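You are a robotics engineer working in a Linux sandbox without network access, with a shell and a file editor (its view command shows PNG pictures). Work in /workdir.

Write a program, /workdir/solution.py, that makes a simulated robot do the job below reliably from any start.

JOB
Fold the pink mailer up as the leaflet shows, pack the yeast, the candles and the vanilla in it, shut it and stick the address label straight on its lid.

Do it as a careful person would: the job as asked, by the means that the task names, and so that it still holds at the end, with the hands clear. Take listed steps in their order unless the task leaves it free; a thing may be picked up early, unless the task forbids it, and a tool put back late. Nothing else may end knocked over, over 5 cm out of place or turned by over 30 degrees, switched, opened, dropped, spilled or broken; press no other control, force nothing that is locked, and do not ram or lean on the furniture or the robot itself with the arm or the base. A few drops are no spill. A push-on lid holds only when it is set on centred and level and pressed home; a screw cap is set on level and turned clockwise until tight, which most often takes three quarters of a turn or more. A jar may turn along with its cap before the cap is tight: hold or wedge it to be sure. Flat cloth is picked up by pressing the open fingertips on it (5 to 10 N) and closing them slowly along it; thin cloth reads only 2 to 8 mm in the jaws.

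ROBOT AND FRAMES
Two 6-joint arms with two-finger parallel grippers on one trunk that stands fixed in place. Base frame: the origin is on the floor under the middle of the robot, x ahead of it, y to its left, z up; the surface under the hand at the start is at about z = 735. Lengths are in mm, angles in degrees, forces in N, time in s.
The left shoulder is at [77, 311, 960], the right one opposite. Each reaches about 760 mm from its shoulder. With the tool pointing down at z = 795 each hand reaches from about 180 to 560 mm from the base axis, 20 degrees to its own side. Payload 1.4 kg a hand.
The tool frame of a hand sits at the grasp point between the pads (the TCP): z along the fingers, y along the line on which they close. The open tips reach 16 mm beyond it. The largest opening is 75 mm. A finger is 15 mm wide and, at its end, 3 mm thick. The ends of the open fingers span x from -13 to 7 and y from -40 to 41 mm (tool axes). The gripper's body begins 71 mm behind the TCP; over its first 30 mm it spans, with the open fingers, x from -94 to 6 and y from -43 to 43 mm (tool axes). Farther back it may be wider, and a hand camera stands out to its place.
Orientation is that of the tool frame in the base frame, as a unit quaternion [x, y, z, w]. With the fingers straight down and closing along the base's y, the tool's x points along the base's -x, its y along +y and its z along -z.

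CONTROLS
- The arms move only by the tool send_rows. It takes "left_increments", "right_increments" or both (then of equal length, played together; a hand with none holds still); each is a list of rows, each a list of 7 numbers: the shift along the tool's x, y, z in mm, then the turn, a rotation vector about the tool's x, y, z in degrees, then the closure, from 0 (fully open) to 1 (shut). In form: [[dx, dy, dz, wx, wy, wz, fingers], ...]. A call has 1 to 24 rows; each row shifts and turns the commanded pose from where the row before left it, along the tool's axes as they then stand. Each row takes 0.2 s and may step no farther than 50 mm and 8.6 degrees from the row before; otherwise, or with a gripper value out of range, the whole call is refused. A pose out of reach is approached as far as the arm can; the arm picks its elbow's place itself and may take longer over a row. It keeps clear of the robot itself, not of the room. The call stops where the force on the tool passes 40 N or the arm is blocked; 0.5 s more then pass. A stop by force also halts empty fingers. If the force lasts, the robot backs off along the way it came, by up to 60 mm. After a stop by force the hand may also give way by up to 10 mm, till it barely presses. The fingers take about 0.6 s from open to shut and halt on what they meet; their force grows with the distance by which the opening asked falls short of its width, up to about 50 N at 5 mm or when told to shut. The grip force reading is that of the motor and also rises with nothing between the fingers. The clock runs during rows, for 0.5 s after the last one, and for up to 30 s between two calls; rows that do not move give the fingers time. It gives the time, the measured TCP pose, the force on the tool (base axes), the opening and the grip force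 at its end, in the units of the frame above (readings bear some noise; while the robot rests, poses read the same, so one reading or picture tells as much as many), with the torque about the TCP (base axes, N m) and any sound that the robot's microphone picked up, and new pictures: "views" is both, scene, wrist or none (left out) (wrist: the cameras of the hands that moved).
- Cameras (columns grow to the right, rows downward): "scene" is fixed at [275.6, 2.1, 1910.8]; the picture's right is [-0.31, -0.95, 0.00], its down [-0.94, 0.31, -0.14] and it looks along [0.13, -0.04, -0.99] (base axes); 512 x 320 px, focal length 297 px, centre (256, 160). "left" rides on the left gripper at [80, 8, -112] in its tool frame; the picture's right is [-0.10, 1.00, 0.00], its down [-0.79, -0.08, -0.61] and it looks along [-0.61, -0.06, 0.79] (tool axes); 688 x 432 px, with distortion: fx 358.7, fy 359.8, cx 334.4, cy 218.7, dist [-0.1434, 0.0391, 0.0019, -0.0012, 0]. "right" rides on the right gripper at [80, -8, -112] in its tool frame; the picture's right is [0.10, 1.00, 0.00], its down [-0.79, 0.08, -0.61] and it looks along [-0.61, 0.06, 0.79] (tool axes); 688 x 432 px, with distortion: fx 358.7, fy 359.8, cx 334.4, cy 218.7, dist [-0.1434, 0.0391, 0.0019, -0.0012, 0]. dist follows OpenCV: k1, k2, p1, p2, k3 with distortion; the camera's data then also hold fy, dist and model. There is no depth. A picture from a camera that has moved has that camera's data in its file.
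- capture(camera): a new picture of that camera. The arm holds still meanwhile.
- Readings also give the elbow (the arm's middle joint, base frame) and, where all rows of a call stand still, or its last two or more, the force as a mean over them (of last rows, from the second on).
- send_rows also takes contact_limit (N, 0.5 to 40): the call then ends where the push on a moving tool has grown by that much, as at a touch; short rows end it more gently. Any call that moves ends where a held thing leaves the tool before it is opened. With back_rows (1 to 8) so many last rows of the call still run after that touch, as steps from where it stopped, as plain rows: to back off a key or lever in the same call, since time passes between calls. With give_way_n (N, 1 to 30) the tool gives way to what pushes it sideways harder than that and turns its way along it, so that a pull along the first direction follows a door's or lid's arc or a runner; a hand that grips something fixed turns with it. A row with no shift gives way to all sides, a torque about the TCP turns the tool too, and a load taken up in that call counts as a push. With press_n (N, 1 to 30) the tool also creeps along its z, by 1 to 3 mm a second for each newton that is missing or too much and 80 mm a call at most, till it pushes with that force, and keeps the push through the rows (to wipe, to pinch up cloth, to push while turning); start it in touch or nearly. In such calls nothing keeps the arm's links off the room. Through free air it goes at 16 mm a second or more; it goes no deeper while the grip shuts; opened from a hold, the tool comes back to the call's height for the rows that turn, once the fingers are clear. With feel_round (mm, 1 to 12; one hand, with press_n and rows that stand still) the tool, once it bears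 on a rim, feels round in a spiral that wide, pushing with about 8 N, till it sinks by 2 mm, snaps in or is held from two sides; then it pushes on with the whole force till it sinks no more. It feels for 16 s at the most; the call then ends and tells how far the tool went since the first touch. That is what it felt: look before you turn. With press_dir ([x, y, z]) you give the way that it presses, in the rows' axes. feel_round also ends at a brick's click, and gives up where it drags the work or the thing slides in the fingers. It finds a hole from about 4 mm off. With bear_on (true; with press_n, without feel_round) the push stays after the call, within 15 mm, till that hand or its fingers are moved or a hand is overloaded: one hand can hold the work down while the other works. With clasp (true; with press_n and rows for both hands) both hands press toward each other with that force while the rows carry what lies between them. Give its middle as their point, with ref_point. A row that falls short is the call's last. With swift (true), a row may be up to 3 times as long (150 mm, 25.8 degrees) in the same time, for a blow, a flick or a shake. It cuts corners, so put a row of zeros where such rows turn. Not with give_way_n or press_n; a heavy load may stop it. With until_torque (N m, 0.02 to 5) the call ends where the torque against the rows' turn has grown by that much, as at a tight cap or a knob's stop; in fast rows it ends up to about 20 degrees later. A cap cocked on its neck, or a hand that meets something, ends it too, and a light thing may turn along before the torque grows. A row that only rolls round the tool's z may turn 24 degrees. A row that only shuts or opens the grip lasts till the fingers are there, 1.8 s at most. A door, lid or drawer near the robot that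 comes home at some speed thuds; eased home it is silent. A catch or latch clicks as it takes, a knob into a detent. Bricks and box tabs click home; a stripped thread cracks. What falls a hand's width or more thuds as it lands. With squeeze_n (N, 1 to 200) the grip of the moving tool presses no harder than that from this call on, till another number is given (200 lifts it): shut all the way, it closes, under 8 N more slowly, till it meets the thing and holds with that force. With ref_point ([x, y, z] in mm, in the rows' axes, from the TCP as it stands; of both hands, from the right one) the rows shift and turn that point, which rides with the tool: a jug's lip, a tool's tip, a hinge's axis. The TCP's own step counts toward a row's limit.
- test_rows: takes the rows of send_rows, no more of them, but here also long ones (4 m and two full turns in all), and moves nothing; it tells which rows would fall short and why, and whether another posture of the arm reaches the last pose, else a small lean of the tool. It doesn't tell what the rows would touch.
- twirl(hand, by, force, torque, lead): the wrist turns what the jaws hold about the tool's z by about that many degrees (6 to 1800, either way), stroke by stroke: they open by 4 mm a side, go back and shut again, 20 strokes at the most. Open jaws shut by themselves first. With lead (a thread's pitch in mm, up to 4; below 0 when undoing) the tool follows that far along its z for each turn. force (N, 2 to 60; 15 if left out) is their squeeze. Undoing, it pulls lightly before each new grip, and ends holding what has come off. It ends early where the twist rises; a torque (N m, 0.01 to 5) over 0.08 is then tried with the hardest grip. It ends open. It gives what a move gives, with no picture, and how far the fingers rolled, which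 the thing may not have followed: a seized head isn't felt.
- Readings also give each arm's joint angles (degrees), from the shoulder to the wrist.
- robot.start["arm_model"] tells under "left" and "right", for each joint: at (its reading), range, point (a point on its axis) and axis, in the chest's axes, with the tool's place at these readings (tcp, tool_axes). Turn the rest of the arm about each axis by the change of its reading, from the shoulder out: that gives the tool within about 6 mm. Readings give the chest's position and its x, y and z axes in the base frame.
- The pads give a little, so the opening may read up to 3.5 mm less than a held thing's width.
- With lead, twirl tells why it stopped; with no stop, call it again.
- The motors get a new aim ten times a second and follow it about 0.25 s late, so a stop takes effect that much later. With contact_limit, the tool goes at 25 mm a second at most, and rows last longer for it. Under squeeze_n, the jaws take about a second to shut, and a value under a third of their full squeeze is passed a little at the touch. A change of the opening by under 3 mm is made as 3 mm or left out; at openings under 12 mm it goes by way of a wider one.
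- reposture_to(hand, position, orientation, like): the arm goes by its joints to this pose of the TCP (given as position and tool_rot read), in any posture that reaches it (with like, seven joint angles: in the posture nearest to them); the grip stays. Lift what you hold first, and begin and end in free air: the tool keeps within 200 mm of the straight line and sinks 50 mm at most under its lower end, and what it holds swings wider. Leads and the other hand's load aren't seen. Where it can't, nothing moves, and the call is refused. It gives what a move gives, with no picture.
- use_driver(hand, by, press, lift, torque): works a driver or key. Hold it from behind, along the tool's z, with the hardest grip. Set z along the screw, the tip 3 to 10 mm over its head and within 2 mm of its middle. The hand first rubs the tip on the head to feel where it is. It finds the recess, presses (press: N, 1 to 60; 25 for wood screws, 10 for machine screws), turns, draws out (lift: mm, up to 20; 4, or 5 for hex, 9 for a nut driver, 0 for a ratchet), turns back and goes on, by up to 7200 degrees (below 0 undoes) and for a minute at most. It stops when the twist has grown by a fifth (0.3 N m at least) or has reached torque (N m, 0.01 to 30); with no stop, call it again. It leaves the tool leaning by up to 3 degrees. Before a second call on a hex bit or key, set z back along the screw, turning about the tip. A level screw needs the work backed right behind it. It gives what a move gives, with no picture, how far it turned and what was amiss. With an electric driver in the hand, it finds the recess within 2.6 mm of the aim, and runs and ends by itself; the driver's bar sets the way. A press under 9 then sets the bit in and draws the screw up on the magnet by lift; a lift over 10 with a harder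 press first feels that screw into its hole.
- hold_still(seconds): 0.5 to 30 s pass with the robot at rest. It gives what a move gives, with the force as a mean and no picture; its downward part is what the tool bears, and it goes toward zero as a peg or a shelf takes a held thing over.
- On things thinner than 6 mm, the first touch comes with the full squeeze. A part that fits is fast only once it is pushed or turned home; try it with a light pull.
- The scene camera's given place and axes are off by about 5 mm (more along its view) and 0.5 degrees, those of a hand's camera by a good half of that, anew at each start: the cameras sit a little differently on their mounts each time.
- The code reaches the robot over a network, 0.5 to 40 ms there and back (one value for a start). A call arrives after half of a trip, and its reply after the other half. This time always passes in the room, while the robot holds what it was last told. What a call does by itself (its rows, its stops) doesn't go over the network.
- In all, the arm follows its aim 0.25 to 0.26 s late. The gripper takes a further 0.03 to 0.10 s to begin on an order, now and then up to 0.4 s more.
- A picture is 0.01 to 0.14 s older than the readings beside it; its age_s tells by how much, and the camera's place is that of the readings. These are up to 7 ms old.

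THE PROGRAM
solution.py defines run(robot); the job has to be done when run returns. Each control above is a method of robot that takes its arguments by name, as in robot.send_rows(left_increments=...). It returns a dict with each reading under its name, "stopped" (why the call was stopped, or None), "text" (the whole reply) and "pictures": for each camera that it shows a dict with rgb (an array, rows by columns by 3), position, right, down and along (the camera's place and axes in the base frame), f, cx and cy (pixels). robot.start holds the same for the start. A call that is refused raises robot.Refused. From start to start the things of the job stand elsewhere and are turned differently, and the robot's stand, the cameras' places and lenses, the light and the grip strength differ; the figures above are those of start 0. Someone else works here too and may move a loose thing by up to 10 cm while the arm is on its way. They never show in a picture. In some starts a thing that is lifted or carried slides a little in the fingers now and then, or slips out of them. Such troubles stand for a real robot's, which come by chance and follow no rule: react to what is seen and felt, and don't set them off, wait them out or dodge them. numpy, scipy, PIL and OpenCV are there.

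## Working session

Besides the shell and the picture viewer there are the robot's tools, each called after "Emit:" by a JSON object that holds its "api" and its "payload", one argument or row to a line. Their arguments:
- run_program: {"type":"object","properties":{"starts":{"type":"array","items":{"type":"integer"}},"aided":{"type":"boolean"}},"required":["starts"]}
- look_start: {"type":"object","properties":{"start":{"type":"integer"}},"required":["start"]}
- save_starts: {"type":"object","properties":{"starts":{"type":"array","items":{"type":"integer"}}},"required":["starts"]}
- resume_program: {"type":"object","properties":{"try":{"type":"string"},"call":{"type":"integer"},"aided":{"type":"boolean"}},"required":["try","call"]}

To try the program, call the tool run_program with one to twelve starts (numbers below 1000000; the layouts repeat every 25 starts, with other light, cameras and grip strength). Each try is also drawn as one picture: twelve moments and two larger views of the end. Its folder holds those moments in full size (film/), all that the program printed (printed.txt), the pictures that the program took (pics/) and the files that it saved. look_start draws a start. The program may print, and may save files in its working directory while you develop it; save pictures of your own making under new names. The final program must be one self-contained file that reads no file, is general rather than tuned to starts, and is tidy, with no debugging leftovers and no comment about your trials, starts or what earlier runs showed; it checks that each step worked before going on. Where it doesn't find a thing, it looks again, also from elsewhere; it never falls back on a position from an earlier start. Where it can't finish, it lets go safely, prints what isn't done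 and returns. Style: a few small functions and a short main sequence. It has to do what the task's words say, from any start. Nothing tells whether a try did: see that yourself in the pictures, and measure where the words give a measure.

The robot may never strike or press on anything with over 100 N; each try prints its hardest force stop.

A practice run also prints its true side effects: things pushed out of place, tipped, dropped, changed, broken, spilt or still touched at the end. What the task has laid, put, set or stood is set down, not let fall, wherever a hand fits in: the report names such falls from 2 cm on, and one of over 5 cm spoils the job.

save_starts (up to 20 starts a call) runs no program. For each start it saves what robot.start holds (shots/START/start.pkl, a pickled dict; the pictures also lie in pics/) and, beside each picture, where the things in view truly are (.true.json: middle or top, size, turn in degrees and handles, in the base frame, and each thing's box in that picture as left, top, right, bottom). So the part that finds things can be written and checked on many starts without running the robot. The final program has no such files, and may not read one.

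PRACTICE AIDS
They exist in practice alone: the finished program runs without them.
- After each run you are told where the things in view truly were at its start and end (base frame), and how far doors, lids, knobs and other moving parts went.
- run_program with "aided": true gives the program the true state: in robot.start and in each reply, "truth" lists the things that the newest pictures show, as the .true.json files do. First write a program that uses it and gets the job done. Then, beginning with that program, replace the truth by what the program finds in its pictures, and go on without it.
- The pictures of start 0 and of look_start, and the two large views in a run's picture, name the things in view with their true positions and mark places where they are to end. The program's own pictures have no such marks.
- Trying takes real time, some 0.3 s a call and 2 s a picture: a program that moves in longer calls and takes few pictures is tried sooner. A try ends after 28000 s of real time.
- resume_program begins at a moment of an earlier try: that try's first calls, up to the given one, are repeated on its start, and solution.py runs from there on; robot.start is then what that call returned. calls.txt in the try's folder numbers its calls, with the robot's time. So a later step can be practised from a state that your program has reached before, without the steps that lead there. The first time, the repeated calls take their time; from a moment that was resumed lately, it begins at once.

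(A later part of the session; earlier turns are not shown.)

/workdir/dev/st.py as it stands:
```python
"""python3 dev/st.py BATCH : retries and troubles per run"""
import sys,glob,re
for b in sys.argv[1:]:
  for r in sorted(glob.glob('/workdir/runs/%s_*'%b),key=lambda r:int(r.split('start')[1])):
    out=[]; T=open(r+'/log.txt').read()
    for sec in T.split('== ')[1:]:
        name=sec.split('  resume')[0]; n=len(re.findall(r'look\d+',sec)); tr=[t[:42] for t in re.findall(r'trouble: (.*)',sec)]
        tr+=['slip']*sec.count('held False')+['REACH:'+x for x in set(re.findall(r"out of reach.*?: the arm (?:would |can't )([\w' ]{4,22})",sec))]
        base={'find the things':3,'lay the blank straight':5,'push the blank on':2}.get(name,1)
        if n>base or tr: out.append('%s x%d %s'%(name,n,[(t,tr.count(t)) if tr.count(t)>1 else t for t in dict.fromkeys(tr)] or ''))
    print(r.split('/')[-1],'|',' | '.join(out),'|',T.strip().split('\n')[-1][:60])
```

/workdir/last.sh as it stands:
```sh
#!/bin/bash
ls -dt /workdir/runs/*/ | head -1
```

```bash
cd /workdir && cat src/a_core.py
```

```text
import math
import re
from collections import namedtuple
from contextlib import contextmanager
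from functools import lru_cache

import cv2
import numpy as np
from scipy.ndimage import map_coordinates
from scipy.spatial.distance import cdist
from scipy.spatial.transform import Rotation

TABLE = 735.0
CARD = 3.0
X, Y, Z = np.eye(3)
JOINTS = [0, 1, 3, 4, 5, 6]
TIP = np.array([2.0, 0.0, 16.0])  # between the fingertips, from the TCP
CAMERA = np.array([82.0, 0.0, -132.0])  # the middle of a hand's camera, from TIP
ADRIFT = 32  # rows that fall short by more than this in all end a move

# Where the fingertips are, the tool's axes, and the force that the tips exert.
Pose = namedtuple("Pose", "p R f", defaults=[np.zeros(3)])


class Failed(Exception):
    """A step that could not be done."""


@contextmanager
def tolerating():
    """Let a move fail, where a look at the result follows anyway."""
    try:
        yield
    except Failed as trouble:
        print("trouble:", trouble)


def vec(*v):
    return np.array(v, float)


def norm(v):
    return float(np.linalg.norm(v))


def unit(v):
    return np.asarray(v, float) / norm(v)


def without(v, directions):
    return v - sum(d * (v @ d) for d in directions)


def rot(v):
    return cv2.Rodrigues(np.asarray(v, float))[0]


def rotvec(R):
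    return Rotation.from_matrix(R).as_rotvec()


def turn(axis, degrees):
    return rot(unit(axis) * math.radians(degrees))


def wrap(angle, full=360):
    return (angle + full / 2) % full - full / 2


def frame(z, x):
    """Tool axes with the fingers along z and the camera's side toward x."""
    z = unit(z)
    x = unit(np.asarray(x, float) - z * np.dot(z, x))
    return np.stack([x, np.cross(z, x), z], 1)


DOWN = frame(-Z, -X)


def between(a, b, step, swing, least=1):
    """Poses from a (left out) to b, at most step mm and swing degrees apart."""
    w = rotvec(b.R @ a.R.T)
    n = math.ceil(max(least, norm(b.p - a.p) / step, math.degrees(norm(w)) / swing, norm(b.f - a.f) / 2.5))
    return [Pose(a.p + (b.p - a.p) * s, rot(w * s) @ a.R, a.f + (b.f - a.f) * s) for s in np.arange(1, n + 1) / n]


class Arm:
    """One arm: its kinematics, its calibration and what it was last told."""

    SAG = vec(0, 0.08, 0.0, 0.7, 0.7, 1.5)  # unread give, degrees per N m of weight
    GIVE = np.degrees(1e-3 / vec(80, 80, 80, 10, 10, 10))  # the motors' give, degrees per N mm
    HOME = vec(20, 20, 100, 40, 80, 0)
    BAND = vec(0.26, 0.82, 0.55, 0.58, 0.52, 0.42)  # by how much friction holds each joint back

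    def __init__(self, name, start):
        model, chest = start["arm_model"][name], vec(*start["chest position"])
        self.name, self.side = name, 1 if name == "left" else -1
        self.q0 = vec(*model["at"])[JOINTS]
        self.limits = np.array(model["range"])[JOINTS]
        self.limits[2, 0] = 13  # where the elbow is straight
        self.points = np.array(model["point"])[JOINTS] + chest
        self.axes = [unit(model["axis"][j]) for j in JOINTS]
        self.tool = Rotation.from_matrix(np.array(model["tool_axes"]).T).as_matrix()
        self.tip = vec(*model["tcp"]) + chest + self.tool @ TIP
        self.cal = np.zeros(15)  # joint offsets, base shift, camera shift, camera turn
        self.grip, self.busy = 0.0, False
        self.point = np.zeros(3)  # the point of the hand that poses refer to, from TIP
        self.read(start)
        self.rebase()
        picture = start["pictures"][name]
        p, R, _ = self.reading
        axes = np.stack([picture[k] for k in ("right", "down", "along")], 1)
        self.mount = R.T @ (picture["position"] - p), R.T @ axes

    def read(self, reply):
        key = self.name + "_"
        self.q = vec(*reply[key + "joint angles"])[JOINTS]
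        R = Rotation.from_quat(reply[key + "tool_rot"]).as_matrix()
        self.reading = Pose(vec(*reply[key + "position"]) + R @ TIP, R)
        self.force = vec(*reply[key + "wrist_force"])
        self.width = reply[key + "gripper_width"]

    def use(self, point=(0, 0, 0)):
        """Let poses and pushes refer to this point of the hand."""
        self.point = vec(*point)

    def rebase(self):
        """After a stop the command restarts from where the hand is."""
        self.sent, self.q_aim, self.push = self.tcp(self.q), self.q, np.zeros(3)
        self.bias, self.lag = np.zeros(6), np.zeros(6)
        self.adrift = 0.0  # by how much rows have fallen short since

    def realign(self):
        """Estimate the command of a free hand anew."""
        held_back = self.BAND * self.lag
        self.rebase()
        self.sent = self.tcp(self.q + held_back)

    def sync(self, *held):
        """Make up from now on for the hand's present miss, except along the directions in which it is held."""
        p, R, points, axes = self.chain(self.q)
        J = np.hstack([np.cross(axes, p + R @ self.point - points), axes]).T
        miss = J @ (self.q_aim - self.q)
        miss = np.linalg.solve(J, np.r_[without(miss[:3], held), miss[3:]])
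        self.bias += miss
        self.q_aim = self.q_aim - miss

    def chain(self, q):
        R, t, points, axes = np.eye(3), np.zeros(3), [], []
        for axis, point, angle in zip(self.axes, self.points, np.radians(q - self.q0)):
            points.append(R @ point + t)
            axes.append(R @ axis)
            R = R @ rot(axis * angle)
            t = points[-1] - R @ point
        return R @ self.tip + t, R @ self.tool, np.array(points), np.array(axes)

    def sag(self, q, push=np.zeros(3)):
        """How far the links give, unread, under their weight and the tips' push."""
        p, R, points, axes = self.chain(q)
        centres = np.vstack([(points[1:4] + points[2:5]) / 2, points[5], p + R @ vec(-37, 0, -111)])
        moments = np.cumsum((centres * vec(1.2, 0.9, 0.4, 0.35, 0.7)[:, None])[::-1], 0)[::-1]
        levers = moments - points[1:] * vec(3.55, 2.35, 1.45, 1.05, 0.7)[:, None]
        weight = 9.81 * vec(0, *(axes[1:, 1] * levers[:, 0] - axes[1:, 0] * levers[:, 1]))
        return self.SAG * 1e-3 * (weight - np.cross(axes, p + R @ self.point - points) @ push)

    def true_pose(self, q, cal=None, sag=None):
        cal = self.cal if cal is None else cal
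        p, R = self.chain(q + cal[:6] + (self.sag(q, self.push) if sag is None else sag))[:2]
        return Pose(p + cal[6:9], R)

    @property
    def pose(self):
        p, R, _ = self.true_pose(self.q)
        return Pose(p + R @ self.point + self.reading.p - self.chain(self.q)[0], R)

    @property
    def aim(self):
        p, R, _ = self.true_pose(self.q_aim)
        return Pose(p + R @ self.point, R, self.push)

    def solve(self, pose, q):
        """Joint readings that truly put the tool at pose, and by how much they miss it. At a joint's end the tool's lean gives way."""
        low, high = self.limits.T + [[3], [-3]]
        for i in range(40):
            if i < 3 or i % 4 == 0:
                offset = self.cal[:6] + self.sag(q, pose.f)
            p, R, points, axes = self.chain(q + offset)
            p = p + R @ self.point
            free = np.ones(6, bool)
            for lever in (200, 15):
                miss = np.r_[pose.p - self.cal[6:9] - p, lever * rotvec(pose.R @ R.T)]
                J = np.hstack([np.cross(axes, p - points), lever * axes]).T * free
                step = np.degrees(np.linalg.solve(J.T @ J + 10 * np.eye(6), J.T @ miss))
                free = np.where(step < 0, q > low, q < high)
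                if free.all() or i < 12:
                    break
            if norm(miss) < 0.1 or abs(step).max() < 0.003:
                break
            q = np.clip(q + step * min(1, 25 / abs(step).max()), low, high)
        return q, norm(miss)

    def posture(self, pose):
        return self.solve(pose, self.HOME * vec(self.side, 1, 1, 1, 1, 1))

    def room(self, pose):
        """How many degrees the joints keep from their limits at pose."""
        q, miss = self.posture(pose)
        return abs(q - self.limits.T).min() * (miss < 1)

    def reaches(self, pose):
        """Whether the arm gets there with some room in its joints, and with fingers, camera and wrist clear of the trunk."""
        tip = pose.p - pose.R @ self.point - self.cal[6:9]
        parts = [(tip + pose.R @ spot, size) for spot, size in (((0, 0, 0), 45), (CAMERA, 20), ((-46, 0, -245), 35))]
        return all(p[0] - size > 165 or abs(p[1]) > 460 for p, size in parts) and self.room(pose) > 7

    def command(self, pose):
        q, miss = self.solve(pose, self.q_aim)
        if miss > 3:
            raise Failed(f"the {self.name} hand does not reach {pose.p.round()}")
        return self.steer(q, pose.f)

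    def steer(self, q, push=np.zeros(3)):
        """What to tell the arm so that its joints come to q, with friction and the push made up for."""
        self.lag = np.clip(self.lag + (q - self.q_aim) / 0.08, -1, 1)
        self.q_aim, self.push = q, push
        p, R, points, axes = self.chain(q)
        give = self.GIVE * (np.cross(axes, p + R @ self.point - points) @ push)
        q = q + self.bias + self.BAND * self.lag + give
        return self.tcp(np.clip(q, self.limits[:, 0] + 0.5, self.limits[:, 1] - 0.5))

    def tcp(self, q):
        p, R = self.chain(q)[:2]
        return Pose(p - R @ TIP, R)

    def row(self, target):
        """The row that takes the command on to target."""
        (p, R, _), self.sent = self.sent, target
        return [*np.r_[R.T @ (target.p - p), np.degrees(rotvec(R.T @ target.R))].round(5).tolist(), self.grip]


class Bot:
    """Both arms, moved in true base coordinates."""

    def __init__(self, robot):
        self.robot, self.last, self.clicks = robot, robot.start, 0
        self.left, self.right = self.arms = Arm("left", robot.start), Arm("right", robot.start)

    @property
    def origin(self):
        """Where the robot stands, in the frame in which the scene camera sees things."""
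        return (self.left.cal[6:9] + self.right.cal[6:9]) / 2

    def note(self, reply):
        self.last = reply
        self.clicks += sum(line.count("click") for line in reply["text"].split("\n") if line.startswith("heard"))
        for arm in self.arms:
            arm.read(reply)
            for line in re.findall(arm.name + " hand out of reach.*", reply["text"]):
                short = re.findall(r"short by ([\d.]+) mm and ([\d.]+)", line) or [(10, 0)]
                arm.adrift += 1 + max(float(mm) + 3 * float(degrees) for mm, degrees in short) + ADRIFT * ("would meet" in line)

    def send(self, targets, **options):
        """Send lists of commands, one for each arm and all of one length. A grip that merely shifts does not end it."""
        count, done = len(next(iter(targets.values()))), 0
        for _ in range(count + 5):
            rows, index = {arm.name + "_increments": [] for arm in targets}, []
            for i in range(done, count):
                n = max(len(between(arm.sent, steps[i], 49, 8.5)) for arm, steps in targets.items())
                if len(index) + n > 24:
                    break
                index += [i] * n
                for arm, steps in targets.items():
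                    rows[arm.name + "_increments"] += map(arm.row, between(arm.sent, steps[i], 49, 8.5, n))
            self.note(self.robot.send_rows(**rows, **options))
            stop, done = self.last["stopped"], index[-1] + 1
            if stop:
                if "held thing left" not in stop:
                    break
                done = index[int(re.search(r"row (\d+)", stop)[1]) - 1]
                targets = {arm: targets.get(arm, [arm.sent] * count) for arm in self.arms}
                for arm in self.arms:
                    arm.sent = arm.tcp(arm.q)
            if done == count or any(arm.adrift > ADRIFT for arm in targets):
                return
        for arm in self.arms:
            arm.rebase()
            arm.busy |= arm in targets
        raise Failed(stop)

    def play(self, paths, **options):
        """Take each hand through its list of poses."""
        before = {arm: (arm.q_aim, arm.push) for arm in paths}
        try:
            targets = {arm: [arm.command(pose) for pose in poses] for arm, poses in paths.items()}
        except Failed:
            for arm in paths:
                arm.q_aim, arm.push = before[arm]
            raise
        for arm in paths:
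            arm.busy = True
        self.send(targets, **options)
        for arm in paths:
            if arm.adrift > ADRIFT:
                arm.rebase()
                arm.adrift = 1
                raise Failed(f"the {arm.name} hand fell short")

    def path(self, arm, poses, step):
        out, at = [], arm.aim
        for pose in poses:
            out += between(at, pose, step, min(6.0, step))
            at = pose
        return out

    def go(self, arm, *poses, step=35, grip=None, **options):
        if grip is not None:
            arm.grip = grip
        self.play({arm: self.path(arm, poses, step)}, **options)

    def travel(self, arm, pose, grip=None):
        """Take a raised hand to pose by turning its joints evenly, never dipping on the way."""
        goal, miss = arm.posture(pose)
        if miss > 3:
            raise Failed(f"the {arm.name} hand does not reach {pose.p.round()}")
        if grip is not None:
            arm.grip = grip
        arm.bias *= 0
        for _ in range(3):
            if arm.adrift:
                arm.realign()
            start, steps = arm.aim.p, []
            n = math.ceil(max(0.1, abs(goal - arm.q_aim).max() / 6, norm(pose.p - start) / 38))
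            for q, floor in zip(np.linspace(arm.q_aim, goal, n + 1)[1:], np.linspace(start[2], pose.p[2], n + 1)[1:]):
                p, R, _ = arm.true_pose(q)
                p = p + R @ arm.point
                raised, miss = arm.solve(Pose(vec(p[0], p[1], max(p[2], floor)), R), q)
                steps.append(raised if miss < 1 else q)
            self.send({arm: [arm.steer(q) for q in steps]})
            if not arm.adrift:
                return

    def land(self, arm, pose, back=12 * Z):
        """Bring a free hand exactly to pose, coming from pose + back."""
        near = Pose(pose.p + back, pose.R)
        for allowed in (14, 8, 5):
            self.play({arm: self.path(arm, [near], 35) + between(near, pose, 14, 6)})
            miss = arm.pose.p - pose.p
            if miss @ unit(back) > allowed:
                raise Failed(f"the {arm.name} hand came down on something")
            arm.sync()
            if norm(miss) < 1.5:
                break

    def follow(self, arm, *poses, step=8):
        """Go through poses one by one, making up for the load met on the way."""
        for pose in poses:
            self.go(arm, pose, step=step)
            arm.sync()

    def jaws(self, arm, opening, rows=3, **options):
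        arm.grip = 1 - opening / 75
        self.send({arm: [arm.sent] * rows}, **options)

    def wait(self, seconds):
        self.note(self.robot.hold_still(seconds=seconds))


def hand(camera, ahead=0, outward=0):
    """Tool axes: fingers down with the camera at that bearing, then the wrist leant so many degrees toward x and y."""
    return rot(np.radians([-outward, ahead, 0])) @ frame(-Z, turn(Z, camera) @ X)


class Place:
    """A frame on the table; with side -1 its y is mirrored, so that one recipe serves both sides."""

    def __init__(self, x, y, heading, side=1):
        self.origin, self.heading, self.side = vec(x, y, TABLE), heading, side
        self.axes = turn(Z, heading) * vec(1, side, 1)

    def toward(self, arm):
        return Place(*self.origin[:2], self.heading, arm.side)

    def world(self, p):
        return self.origin + np.asarray(p, float) @ self.axes.T

    def local(self, p):
        return (p - self.origin) @ self.axes

    def __call__(self, p, R, f=(0, 0, 0)):
        return Pose(self.world(p), self.axes @ R * vec(1, self.side, 1), self.axes @ f)
```

```bash
cd /workdir && ls runs | sed 's/_start.*//' | uniq -c | tail -15; ls runs | grep ^08[0-5]; for r in $(ls -d runs/080*|head -4); do echo $r; sed -n '/== crease the left/,/== push/p' $r/log.txt | grep -E "pinched|rolled" | cut -c1-150; done
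```

```text
      1 072
      1 073
      1 074
      1 075
      1 076
      3 077
      8 078
     12 079
     12 080
      1 081
      1 082
      1 083
      1 084
      1 085
     12 086
080_start11
080_start15
080_start16
080_start18
080_start19
080_start21
080_start22
080_start23
080_start5
080_start6
080_start8
080_start9
081_start6
082_start6
083_start6
084_start6
085_start6
runs/080_start11
  #218 pinched l tip -6,168,3 err -6,-0,0 F 0,2,27 w 69.2 M377,27 y-2 t0
  #221 rolled l tip -3,172,4 err -3,4,1 F -1,0,25 w 62.9 M377,26 y-2 t0 Li=44
  #238 pinched r tip -6,168,2 err -6,0,-1 F -1,-0,25 w 71.8 M376,25 y-2 t0 Li=21
  #241 rolled r tip -2,171,5 err -2,4,2 F 1,0,24 w 62.2 M377,27 y-2 t0 Li=21 Ri=45
  #257 pinched l tip 58,116,5 err -1,0,2 F -0,1,27 w 64.0 M379,27 y-2 t0 Li=21 Ri=22
  #260 rolled l tip 61,116,1 err -1,-0,-2 F 0,-1,25 w 61.4 M380,27 y-2 t0 B=50 Li=21 Ri=22 eLB=8
runs/080_start15
  #228 pinched l tip -6,170,3 err -6,2,0 F -2,1,28 w 69.2 M378,-46 y-1 t0
  #231 rolled l tip -6,172,6 err -6,4,3 F -2,2,25 w 62.2 M378,-48 y-1 t0 Li=44
  #246 pinched r tip -5,169,4 err -5,1,1 F -2,-2,27 w 72.5 M378,-49 y-1 t0 Li=22
  #249 rolled r tip -3,171,5 err -3,4,2 F -0,0,25 w 62.2 M379,-47 y-1 t0 Li=22 Ri=45
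  #263 pinched r tip 58,118,8 err -1,2,5 F -5,0,27 w 63.6 M382,-47 y-1 t0 Li=22 Ri=22
  #266 rolled r tip 62,122,4 err -1,6,1 F -3,-0,28 w 61.4 M382,-47 y-1 t0 B=53 Li=22 Ri=22 eRB=2
runs/080_start16
  #220 pinched l tip -2,170,3 err -2,2,0 F 1,-2,23 w 70.0 M375,-4 y1 t0
  #223 rolled l tip -1,171,4 err -1,3,1 F -1,0,24 w 61.5 M376,-6 y1 t0 Li=45
  #239 pinched r tip -4,170,3 err -4,2,-0 F -2,1,27 w 69.9 M376,-6 y1 t0 Li=22
  #242 rolled r tip -3,173,5 err -3,4,2 F -0,1,23 w 62.2 M376,-5 y1 t0 Li=22 Ri=46
  #258 pinched r tip 55,120,7 err -4,4,4 F -3,0,28 w 66.8 M377,-5 y1 t0 Li=22 Ri=22
  #261 rolled r tip 59,122,1 err -2,6,-2 F 1,0,26 w 61.4 M377,-5 y1 t0 B=51 Li=22 Ri=22 eRB=10
runs/080_start18
  #200 pinched l tip -3,167,6 err -3,-1,3 F -1,1,25 w 69.4 M362,31 y-3 t0
  #203 rolled l tip -4,172,6 err -4,4,3 F -1,1,26 w 62.4 M362,31 y-3 t0 Li=44
  #219 pinched r tip -4,167,5 err -4,-1,2 F 1,0,19 w 66.9 M361,29 y-3 t0 Li=22
  #222 rolled r tip -2,175,6 err -2,5,3 F -1,5,16 w 60.2 M361,29 y-3 t0 Li=22 Ri=42
  #238 pinched l tip 55,117,7 err -5,1,4 F -4,1,26 w 63.4 M363,31 y-3 t0 Li=22 Ri=20
  #241 rolled l tip 59,117,3 err -3,1,0 F 2,-1,24 w 61.4 M363,31 y-3 t0 B=52 Li=22 Ri=20
```

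```bash
cd /workdir && for s in 0 2 3 10 14 24; do r=runs/086_start$s; echo $r; sed -n '/== crease the left/,/== raise the front/p' $r/log.txt | grep -E "==|level|pinched|rolled" | sed 's/ M[0-9].* t[0-9.]*//; s/resume.*//' | cut -c1-100 | paste -sd' ' | sed 's/level/\n level/g; s/==/\n==/g; s/  */ /g' ; done
```

```text
runs/086_start0

== crease the left wall 
 level [0.3 1. 0.3] [ 15.2 180.1 2.1] #253 pinched l tip 14,179,2 err -1,-1,-0 F 1,-1,25 w 72.9 #257 rolled l tip 18,161,-1 err 2,-3,-4 F 0,-2,22 w 55.8 
 level [0.4 1.3 0.2] [ 15.9 181.8 2.9] #274 pinched l tip 16,181,3 err -0,-1,0 F 0,0,24 w 71.0 #278 rolled l tip 17,164,0 err 1,-3,-4 F 1,1,21 w 55.8 
 level [0.1 1.5 0. ] [ 13.6 179.7 1.6] #295 pinched l tip 12,181,1 err -1,1,-1 F 1,-0,25 w 71.4 #299 rolled l tip 16,163,0 err 2,-2,-2 F 1,0,21 w 56.6 
 level [0.1 2.3 0. ] [ 11.5 186.9 1.7] #316 pinched l tip 10,186,2 err -1,-1,1 F 1,-2,25 w 63.6 #320 rolled l tip 12,175,5 err 1,-1,3 F 0,1,25 w 62.4 Li=43 
== crease the right wall 
 level [-0. 0.6 -0. ] [ 16.7 181.5 4.5] #337 pinched r tip 19,183,6 err 2,1,1 F 1,-2,20 w 72.9 Li=20 #341 rolled r tip 18,164,1 err 1,-2,-5 F 1,-0,22 w 56.2 Li=20 
 level [ 0.1 1.3 -0.1] [ 14.9 184.1 2.2] #358 pinched r tip 18,184,5 err 3,0,3 F -1,-1,27 w 70.6 Li=20 #362 rolled r tip 16,167,1 err 1,-3,-2 F 0,1,23 w 55.4 Li=20 
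 level [0.2 0.5 0.4] [ 18.2 179.7 3.8] #379 pinched r tip 21,181,6 err 3,1,3 F 1,-1,19 w 72.9 Li=20 #383 rolled r tip 19,162,0 err 1,-2,-4 F -1,0,23 w 55.4 Li=20 
 level [0.2 0.8 0.2] [ 16.5 186.4 4.1] #400 pinched r tip 18,186,6 err 1,-0,2 F 1,-1,19 w 62.8 Li=20 #404 rolled r tip 17,176,7 err 1,-0,2 F -1,1,25 w 61.6 Li=20 Ri=43 
== lift the lid 
 level [-0.5 0.1 0.2] [ 69. 120.1 5.4] #419 pinched r tip 68,121,6 err -1,1,1 F -1,-1,23 w 67.5 Li=20 Ri=21 #423 rolled r tip 56,119,2 err 1,-1,-4 F 2,1,20 w 53.4 Li=20 Ri=21 
 level [-0.5 0.1 -0.2] [ 67.2 120.2 5.6] #440 pinched r tip 68,120,6 err 1,0,1 F -2,1,20 w 67.9 Li=20 Ri=21 #444 rolled r tip 59,118,5 err 6,-2,-2 F 3,-0,21 w 61.2 B=49 Li=20 Ri=21 eRB=10 
== push the blank on 
== crease the front wall 
 level [ 0.8 0.4 -0.7] [-67. 61. 4.9] #506 pinched r tip -67,61,7 err 0,-0,2 F -1,-0,17 w 69.4 B=42 Ri=20 #510 rolled r tip -59,62,7 err -5,1,1 F -3,1,22 w 64.7 B=42 F=44 Ri=20 
== raise the front wall 
runs/086_start2

== crease the left wall 
 level [0.1 1.1 0. ] [ 14. 182.1 3.8] #241 pinched l tip 15,185,5 err 1,3,2 F 3,-0,22 w 67.2 #245 rolled l tip 19,170,3 err 5,0,-1 F 1,1,25 w 54.8 
 level [-0.6 0.5 -0. ] [ 15.5 185.1 2.3] #261 pinched l tip 17,184,5 err 1,-1,3 F -0,-0,23 w 68.6 #265 rolled l tip 17,169,4 err 1,-3,1 F 1,1,25 w 56.7 
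 level [-0.4 1.6 -0. ] [ 12.6 180.6 3.1] #282 pinched l tip 13,181,5 err 0,0,2 F 1,-0,22 w 68.9 #286 rolled l tip 13,172,6 err -0,5,2 F 0,1,25 w 62.9 Li=45 
== crease the right wall 
 level [0.4 1.1 0. ] [ 15.4 180.1 3. ] #303 pinched r tip 19,180,6 err 3,-0,3 F -0,1,20 w 74.0 Li=17 #307 rolled r tip 18,163,1 err 2,-1,-3 F -0,0,22 w 56.7 Li=17 
 level [ 0.3 0.7 -0.4] [ 15.9 183.7 2.3] #322 pinched r tip 17,183,5 err 1,-1,2 F 2,1,20 w 71.3 Li=17 #326 rolled r tip 20,172,5 err 4,3,2 F 0,2,25 w 65.9 Li=17 Ri=45 
== lift the lid 
 level [-1.1 0.6 0.5] [ 66.8 118.3 5.4] #344 pinched r tip 70,120,6 err 3,1,1 F 0,2,22 w 65.1 Li=17 Ri=22 #348 rolled r tip 57,116,3 err 2,-2,-3 F 2,1,21 w 54.8 Li=17 Ri=22 
 level [-0.7 0.3 0.6] [ 66.5 118.2 5.1] #365 pinched r tip 67,118,6 err 0,-0,1 F -1,1,24 w 67.5 Li=17 Ri=22 #369 rolled r tip 54,115,1 err 1,-3,-4 F 2,-1,22 w 53.7 Li=17 Ri=22 
 level [-0.7 0.3 -0.3] [ 71.1 121.3 5. ] #386 pinched r tip 71,122,6 err -0,1,1 F 2,-1,22 w 64.0 Li=17 Ri=22 #390 rolled r tip 60,119,3 err 0,-2,-3 F 1,-0,23 w 61.0 B=50 Li=17 Ri=22 eRB=8 
== push the blank on 
== crease the front wall 
 level [-0.6 0.5 -0.3] [-71.6 60.8 5.2] #454 pinched r tip -70,59,8 err 1,-2,3 F -0,-1,14 w 70.2 B=42 Ri=21 #458 rolled r tip -61,62,6 err -3,1,0 F -1,-0,23 w 64.8 B=42 F=43 Ri=21 
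== raise the front wall 
runs/086_start3

== crease the left wall 
 level [-0.1 1.2 0.2] [ 16.6 179.4 3.6] #301 pinched l tip 18,179,4 err 1,-0,1 F 1,1,22 w 74.3 #305 rolled l tip 16,161,-1 err -1,-2,-6 F 1,0,21 w 55.7 
 level [-0.1 1.2 0. ] [ 14.4 184.7 3.4] #342 pinched l tip 14,186,4 err -1,1,1 F 2,-2,15 w 68.8 #346 rolled l tip 15,169,1 err 1,-2,-4 F 1,0,21 w 55.0 
 level [-0.5 0.6 -0.2] [ 16.7 179.2 3. ] #362 pinched l tip 16,180,4 err -1,1,1 F 2,-0,20 w 68.8 #366 rolled l tip 18,170,4 err 1,5,0 F 0,1,22 w 61.4 Li=45 
== crease the right wall 
 level [0.2 0.3 0.1] [ 16.3 182. 2.2] #382 pinched r tip 16,182,3 err -0,0,1 F 3,-1,16 w 72.5 Li=21 #386 rolled r tip 18,163,-1 err 1,-3,-4 F 1,0,20 w 55.4 Li=21 
 level [0.1 0.2 0. ] [ 17.5 184.2 2.1] #401 pinched r tip 16,185,2 err -2,1,0 F 1,-0,20 w 68.8 Li=21 #405 rolled r tip 18,170,0 err 0,-1,-3 F 1,-0,23 w 57.3 Li=21 
 level [ 0.2 0.4 -0.1] [ 16.6 180. 2.1] #422 pinched r tip 16,183,2 err -1,3,0 F 2,-0,18 w 62.8 Li=21 #426 rolled r tip 18,173,5 err 1,3,3 F 0,1,24 w 61.0 Li=21 Ri=44 
== lift the lid 
 level [0.9 0.3 0.1] [ 66.6 120.5 4.5] #443 pinched l tip 67,122,5 err 1,1,1 F 1,0,20 w 67.6 Li=21 Ri=16 #447 rolled l tip 53,117,-2 err -1,-3,-7 F 3,-0,19 w 53.8 Li=21 Ri=16 
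 level [ 1. 0.5 -0.3] [ 64.3 120.9 7.1] #464 pinched l tip 73,121,7 err 9,0,-0 F -2,1,15 w 54.1 Li=21 Ri=16 #468 rolled l tip 64,116,4 err 6,-5,-3 F 6,-1,17 w 55.2 Li=21 Ri=16 
 level [ 0.2 0.2 -0.6] [ 72.1 119. 4. ] #485 pinched l tip 71,119,5 err -1,-0,1 F 0,-0,21 w 62.8 Li=21 Ri=16 #489 rolled l tip 61,116,3 err -0,-3,-2 F 2,-1,22 w 61.0 B=49 Li=21 Ri=16 eLB=9 
== push the blank on 
== crease the front wall 
 level [0.6 0.4 0. ] [-72.2 61.1 3.7] #553 pinched l tip -74,60,5 err -1,-1,1 F -1,-2,20 w 66.7 B=40 Li=21 #557 rolled l tip -62,63,6 err -1,2,2 F -2,-1,24 w 64.4 B=40 F=42 Li=21 
== raise the front wall 
runs/086_start10

== crease the left wall 
 level [-0.9 0.1 0.2] [ 18. 181.4 3.5] #318 pinched l tip 20,180,7 err 2,-2,3 F -0,-2,18 w 73.2 #322 rolled l tip 18,165,2 err -1,-1,-2 F -1,0,23 w 58.3 
 level [-0.2 0.8 -0. ] [ 18.8 182.9 5.7] #338 pinched l tip 18,182,6 err -1,-1,0 F -0,1,23 w 70.4 #342 rolled l tip 17,167,2 err -2,-1,-4 F -2,-1,22 w 55.8 
 level [-0.6 1. -0. ] [ 15.3 181.7 2.5] #359 pinched l tip 16,182,5 err 1,1,3 F -2,-2,24 w 73.5 #363 rolled l tip 15,170,4 err -0,4,1 F 0,2,25 w 62.0 Li=45 
== crease the right wall 
 level [ 0.6 0.4 -0.8] [ 16.8 180.2 3.6] #378 pinched r tip 19,180,6 err 2,0,2 F -0,-1,22 w 73.5 Li=22 #382 rolled r tip 18,164,1 err 1,-0,-4 F 1,2,20 w 56.4 Li=22 Ri=15 
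 level [0.5 0.9 0.3] [ 16.8 185.8 3.2] #399 pinched r tip 21,186,6 err 4,-0,3 F -0,0,24 w 67.3 Li=22 Ri=15 #403 rolled r tip 19,175,6 err 2,2,2 F -0,-0,24 w 63.9 Li=22 Ri=59 
== lift the lid 
 level [-1.3 0.6 -0.1] [ 65.6 120.3 6. ] #420 pinched r tip 70,120,6 err 4,0,-0 F -1,3,18 w 63.9 Li=22 Ri=30 #424 rolled r tip 61,122,6 err 7,1,-1 F 4,1,21 w 61.1 B=50 Li=22 Ri=30 eRB=10 
== push the blank on 
== crease the front wall 
 level [-0.8 0.7 0.1] [-71.8 64.4 2.8] #487 pinched r tip -70,63,7 err 2,-1,4 F 1,-0,21 w 70.4 B=40 Ri=30 #491 rolled r tip -62,63,6 err -4,-1,3 F -3,-0,24 w 64.5 B=40 F=44 Ri=30 
== raise the front wall 
runs/086_start14

== crease the left wall 
 level [-0.2 0.1 -0.1] [ 17.6 180.9 3.3] #255 pinched l tip 17,182,5 err -0,1,2 F 2,0,21 w 72.2 #259 rolled l tip 19,170,6 err 1,5,2 F 0,3,25 w 65.1 Li=46 
== crease the right wall 
 level [ 0.9 1.1 -0.8] [ 15.6 182. 1. ] #275 pinched r tip 17,182,3 err 1,0,2 F -1,-2,25 w 71.8 Li=22 #279 rolled r tip 18,164,-1 err 2,-2,-3 F 1,-1,22 w 56.2 Li=22 
 level [ 0.4 0.6 -0. ] [ 16.3 184.1 2.4] #296 pinched r tip 16,184,3 err -0,-0,1 F 2,-0,22 w 71.4 Li=22 #300 rolled r tip 18,167,-0 err 2,-2,-4 F 0,-1,22 w 56.6 Li=22 
 level [ 0.5 1.4 -0.7] [ 13.9 180. 1.9] #317 pinched r tip 16,179,3 err 2,-1,1 F -0,-1,23 w 73.3 Li=22 #321 rolled r tip 16,169,2 err 2,5,-1 F 1,1,21 w 62.4 Li=22 Ri=45 
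== lift the lid 
 level [-0.4 -0.1 0.1] [ 72. 118.6 2.8] #336 pinched r tip 74,119,3 err 2,0,0 F 1,-0,24 w 64.0 Li=22 Ri=22 #340 rolled r tip 61,116,-1 err 1,-3,-4 F -0,-2,23 w 61.2 B=50 Li=22 Ri=22 eRB=9 
== push the blank on 
== crease the front wall 
 level [-0.4 0.3 0.2] [-71.4 61.7 3.5] #403 pinched r tip -72,60,5 err -1,-1,1 F 2,-3,17 w 69.8 B=41 Ri=22 #407 rolled r tip -61,63,4 err -3,2,-0 F -2,-2,23 w 64.4 B=41 F=43 Ri=22 
== raise the front wall 
runs/086_start24

== crease the left wall 
 level [-0.2 1. 0.1] [ 19.7 181.9 6.2] #224 pinched l tip 21,183,7 err 1,1,1 F -3,1,24 w 72.6 #228 rolled l tip 17,172,6 err -3,6,-1 F -0,2,24 w 65.7 Li=45 
== crease the right wall 
 level [-0.1 0.4 -0.1] [ 16.6 179.3 3. ] #244 pinched r tip 16,181,4 err -0,2,1 F 1,1,17 w 73.3 Li=17 #248 rolled r tip 19,169,0 err 3,5,-4 F 2,2,20 w 57.1 Li=17 Ri=15 
 level [0.2 1.2 0.2] [ 16.3 182.6 3.2] #264 pinched r tip 18,182,4 err 2,-1,1 F -0,1,24 w 68.3 Li=17 Ri=13 #268 rolled r tip 20,172,5 err 4,3,1 F 3,1,23 w 64.4 Li=17 Ri=58 
== lift the lid 
 level [-0.8 0.3 0.3] [ 66.2 119.1 3.7] #285 pinched r tip 67,119,5 err 1,0,1 F 3,-0,22 w 69.3 Li=17 Ri=30 #289 rolled r tip 49,116,-0 err -3,-3,-5 F -0,-0,22 w 53.5 Li=17 Ri=30 
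 level [-0.9 0. 0.2] [ 67.6 120.1 4.3] #306 pinched r tip 72,120,4 err 5,-0,-0 F 1,-0,24 w 58.7 Li=17 Ri=30 #310 rolled r tip 59,117,4 err -0,-3,-1 F -2,0,26 w 58.4 B=52 Li=17 Ri=30 eRB=-6 
== push the blank on 
== crease the front wall 
 level [-1.2 0.7 0.3] [-74.2 62.3 3.1] #374 pinched r tip -71,58,7 err 3,-4,4 F 0,-0,20 w 69.0 B=41 Ri=30 #378 rolled r tip -61,62,5 err -0,-0,1 F -0,1,26 w 64.4 B=41 F=43 Ri=30 
== raise the front wall 
```

```bash
cd /workdir && for r in runs/08[0-5]_start6; do echo $r; sed -n '/== crease the left/,/== raise the front/p;/^resume lift/,/== raise the front/p' $r/log.txt | grep -E "==|level|pinched|rolled" | sed 's/ M[0-9].* t[0-9.]*//; s/resume.*//' | cut -c1-100 | paste -sd' ' | sed 's/ #[0-9]* pinched/\n pinched/g; s/==/\n==/g; s/  */ /g' ; done; python3 dev/st.py 080 | cut -c1-200;  python3 dev/st.py 079 | cut -c1-200
```

```text
runs/080_start6

== crease the left wall 
 pinched l tip -4,168,2 err -4,-0,-1 F -1,-1,24 w 70.1 #223 rolled l tip -2,171,3 err -2,3,0 F 1,-0,22 w 61.7 Li=45 
== crease the right wall 
 pinched r tip -6,168,4 err -6,0,1 F -1,1,28 w 70.1 Li=22 #242 rolled r tip -4,174,5 err -4,6,2 F -1,0,25 w 62.3 Li=22 Ri=45 
== lift the lid 
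 pinched r tip 58,118,8 err -2,2,5 F -2,1,28 w 64.5 Li=22 Ri=22 #261 rolled r tip 60,120,1 err -2,4,-2 F -3,-1,25 w 56.4 Li=22 Ri=22 
 pinched r tip 60,116,7 err -2,1,4 F -4,1,26 w 62.0 Li=22 Ri=22 #280 rolled r tip 64,120,4 err -2,4,1 F -2,1,25 w 61.4 B=52 Li=22 Ri=22 
== push the blank on 
== crease the front wall 
 pinched r tip -60,65,4 err -4,5,1 F 0,0,27 w 68.8 B=36 Ri=22 #357 rolled r tip -61,63,8 err -4,3,5 F -1,1,26 w 64.8 B=36 F=43 Ri=22 
== raise the front wall 
runs/081_start6

runs/082_start6

runs/083_start6

runs/084_start6

runs/085_start6

080_start5 | lock the left wall x4 ['stopped in row 13 (left hand): the force o', "the side wall's tabs did not click", ('stopped in row 2 (left hand): the force on', 2), 'stopped in row 1 (left hand)
080_start6 | lift the lid x2 ['slip'] | push the blank on x3  | lock the left wall x4 [("the side wall's tabs did not click", 2), ('the side panel did not give way', 2)] | FAILED lock the left wall #7
080_start8 | turn in the left front ear x4  | FAILED turn in the left front ear #580 the fold stays at -32
080_start9 | lock the left wall x4 [("the side wall's tabs did not click", 4)] | FAILED lock the left wall #751 the fold stays at 11 degrees 
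080_start11 | lock the left wall x4 [("the side wall's tabs did not click", 3), 'stopped in row 2 (left hand): the force on'] | FAILED lock the left wall #732 the fold stays at 52 degrees 
080_start15 | lock the left wall x4 [("the side wall's tabs did not click", 3), 'stopped in row 3 (left hand): the force on', 'the side panel did not give way'] | FAILED lock the left wall #745 the fo
080_start16 | lock the left wall x4 [("the side wall's tabs did not click", 3), 'stopped in row 1 (left hand): the force on'] | FAILED lock the left wall #741 the fold stays at 15 degrees 
080_start18 | move the cartons aside x0 ["REACH:meet the robot's body"] | crease the right wall x1 ["REACH:meet the robot's body"] | lock the left wall x4 [('stopped in row 2 (left hand): the force on
080_start19 | move the cartons aside x0 ['the left hand came down on something'] | lock the left wall x4 [("the side wall's tabs did not click", 4), 'stopped in row 22 (left hand): the force o'] | FAI
080_start21 | lift the lid x4 [('slip', 3), 'REACH:meet the other arm'] | FAILED lift the lid #419 the fold stays at 18 degrees ['step
080_start22 | move the cartons aside x0 ['the left hand came down on something'] | crease the right wall x1 ["REACH:meet the robot's body"] | lock the left wall x4 [('stopped in row 3 (left hand): the
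080_start23 | lock the left wall x4 [("the side wall's tabs did not click", 2), ('stopped in row 2 (left hand): the force on', 2)] | FAILED lock the left wall #723 the fold stays at 52 degrees 
079_start0 | turn in the left back ear x3  | lock the left wall x4 ["the side wall's tabs did not click", ('the side panel did not give way', 3)] | FAILED lock the left wall #738 the fold stays at 45 
079_start2 | crease the left wall x3 [('slip', 2)] | raise the front wall x4 [('the front panel did not give way', 4)] | FAILED raise the front wall #472 the fold stays at 20 degree
079_start3 | lay the blank straight x9  | lift the lid x2 ['slip'] | raise the front wall x2 ['the front panel did not give way'] | raise the back wall x4  | lock the left wall x4 ['stopped in row 17 
079_start4 | lift the lid x4 [('slip', 3)] | raise the front wall x5 [('the front panel did not give way', 2)] | raise the back wall x3  | lock the left wall x4 [('the side panel did not give way', 3)
079_start7 | lock the left wall x4 [('the side panel did not give way', 2), ('the left hand fell short', 2), "REACH:meet the robot's body"] | FAILED lock the left wall #636 the fold stays at 47 degree
079_start10 | lay the blank straight x7  | push the blank on x3  | raise the back wall x3  | lock the left wall x4 [('the side panel did not give way', 4)] | FAILED lock the left wall #718 the fold st
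079_start12 | lay the blank straight x8  | lock the left wall x4 ['the side panel did not give way', ("the side wall's tabs did not click", 3)] | FAILED lock the left wall #819 the fold stays at 17 de
079_start13 | raise the front wall x4 [('the front panel did not give way', 4)] | FAILED raise the front wall #436 the fold stays at 20 degree
079_start14 | raise the front wall x4 [('the front panel did not give way', 3)] | raise the back wall x3  | lock the left wall x4 [('the side panel did not give way', 4)] | FAILED lock the left wall #
079_start16 | raise the front wall x2 ['the front panel did not give way'] | raise the back wall x3  | lock the left wall x4 [('the side panel did not give way', 4)] | FAILED lock the left wall #716 t
079_start21 | push the blank on x3  | crease the front wall x7 ['the right hand does not reach [377. -40. 7', 'the right hand does not reach [374. -40. 7', 'the right hand does not reach [380. -39. 7'
079_start24 | raise the front wall x3 [('the front panel did not give way', 2)] | raise the back wall x4  | lock the left wall x4 [('the side panel did not give way', 4)] | FAILED lock the left wall #
```

```bash
cd /workdir && cat src/b_blank.py; cat pics.sh; ls runs/086_start2/pics | head -50 | paste -sd' '; ls runs/086_start2
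```

```text
def mirrored(points):
    return points + [(x, -y) for x, y in points[::-1]]


def panel_table():
    """For each panel of the flat blank: its parent, a point of its crease, the way out from there and its outline."""
    panels = {
        "base": (None, (0, 0), (1, 0), mirrored([(-61.5, 98), (61.5, 98)])),
        "front": ("base", (-61.5, 0), (-1, 0), mirrored([(-130.5, 95), (-61.5, 95)])),
        "back": ("base", (61.5, 0), (1, 0), mirrored([(61.5, 95), (130.5, 95)])),
        "lid": ("back", (130.5, 0), (1, 0), mirrored([(130.5, 87.5), (248, 87.5)])),
        "flap": ("lid", (248, 0), (1, 0), mirrored([(248, 82.3), (290, 82.3), (304, 76.5), (310.5, 62)])),
    }
    ear = [(65, 95), (65, 152.5), (112, 152.5), (126, 127), (128, 95)]
    wing = [(130.5, 87.5), (138, 108.5), (147, 120), (156, 129), (183, 146.5), (221, 146.5), (241.5, 87.5)]
    for side in (1, -1):
        for name, parent, outline in (
            ("front ear", "front", [(-x, y) for x, y in ear[::-1]]),
            ("back ear", "back", ear),
            ("wing", "lid", wing),
            ("outer", "base", [(-63, 98), (-63, 167), (63, 167), (63, 98)]),
            ("top", ("outer", side), [(-58.5, 167), (-58.5, 174), (58.5, 174), (58.5, 167)]),
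            ("inner", ("top", side), [(-58.5, 174), (-55.5, 241), (55.5, 241), (58.5, 174)]),
        ):
            panels[name, side] = parent, (0, side * outline[0][1]), (0, side), [(x, side * y) for x, y in outline][::side]
    return panels


PANELS = panel_table()
FOLDS = list(PANELS)[1:]


def lift(folds, name):
    """The turn and shift that take a panel from where it lay flat to where these fold angles put it."""
    parent, hinge, out, _ = PANELS[name]
    if parent is None:
        return np.eye(3), np.zeros(3)
    R, t = lift(folds, parent)
    hinge, fold = vec(*hinge, CARD / 2), turn((out[1], -out[0], 0), folds.get(name, 0))
    return R @ fold, R @ (hinge - fold @ hinge) + t


@lru_cache(1)
def shadow(angles):
    """Points on the table under the edges of the panels, when the folds have these angles."""
    points = []
    for name, (*_, outline) in PANELS.items():
        R, t = lift(dict(zip(FOLDS, angles)), name)
        points += [np.linspace(a, b, 8) @ R.T[:2] + t for a, b in zip(outline, outline[1:] + outline[:1])]
    return np.vstack(points) * (X + Y)
#!/bin/sh
# pics.sh NAME.. : pictures of the newest run (or RUN=dir) whose names start so -> tmp/a.png
python3 - "${RUN:-$(./last.sh)}" "$@" <<'P'
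import glob,cv2,numpy as np,sys
f=[g for n in sys.argv[2:] for g in sorted(glob.glob(sys.argv[1]+'/pics/'+n+'*.png'))]; print([x.split('/')[-1] for x in f])
I=[cv2.resize(cv2.imread(x),(688,432)) for x in f]
if len(I)%2: I.append(I[0]*0)
cv2.imwrite('tmp/a.png',np.vstack([np.hstack(I[i:i+2]) for i in range(0,len(I),2)]))
P
000_left.json 000_left.png 000_right.json 000_right.png 000_scene.json 000_scene.png 003_scene.json 003_scene.png 006_scene.json 006_scene.png 010_left.json 010_left.png 013_left.json 013_left.png 017_left.json 017_left.png 021_left.json 021_left.png 024_left.json 024_left.png 028_left.json 028_left.png 031_left.json 031_left.png 036_scene.json 036_scene.png 040_right.json 040_right.png 043_right.json 043_right.png 047_right.json 047_right.png 050_right.json 050_right.png 054_right.json 054_right.png 058_right.json 058_right.png 061_right.json 061_right.png 065_right.json 065_right.png 068_right.json 068_right.png 072_right.json 072_right.png 077_scene.json 077_scene.png 079_scene.json 079_scene.png
calls.txt
film
film.png
held.pkl
log.txt
look01.pkl
look02.pkl
look03.pkl
look04.pkl
look05.pkl
look06.pkl
look07.pkl
look08.pkl
look09.pkl
look10.pkl
look11.pkl
look12.pkl
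look13.pkl
look14.pkl
look15.pkl
look16.pkl
look17.pkl
look18.pkl
look19.pkl
look20.pkl
look21.pkl
look22.pkl
look23.pkl
look24.pkl
look25.pkl
look26.pkl
look27.pkl
look28.pkl
look29.pkl
look30.pkl
look31.pkl
look32.pkl
look33.pkl
look34.pkl
look35.pkl
pics
points.pkl
printed.txt
solution.py
start.pkl
stuck.pkl
```

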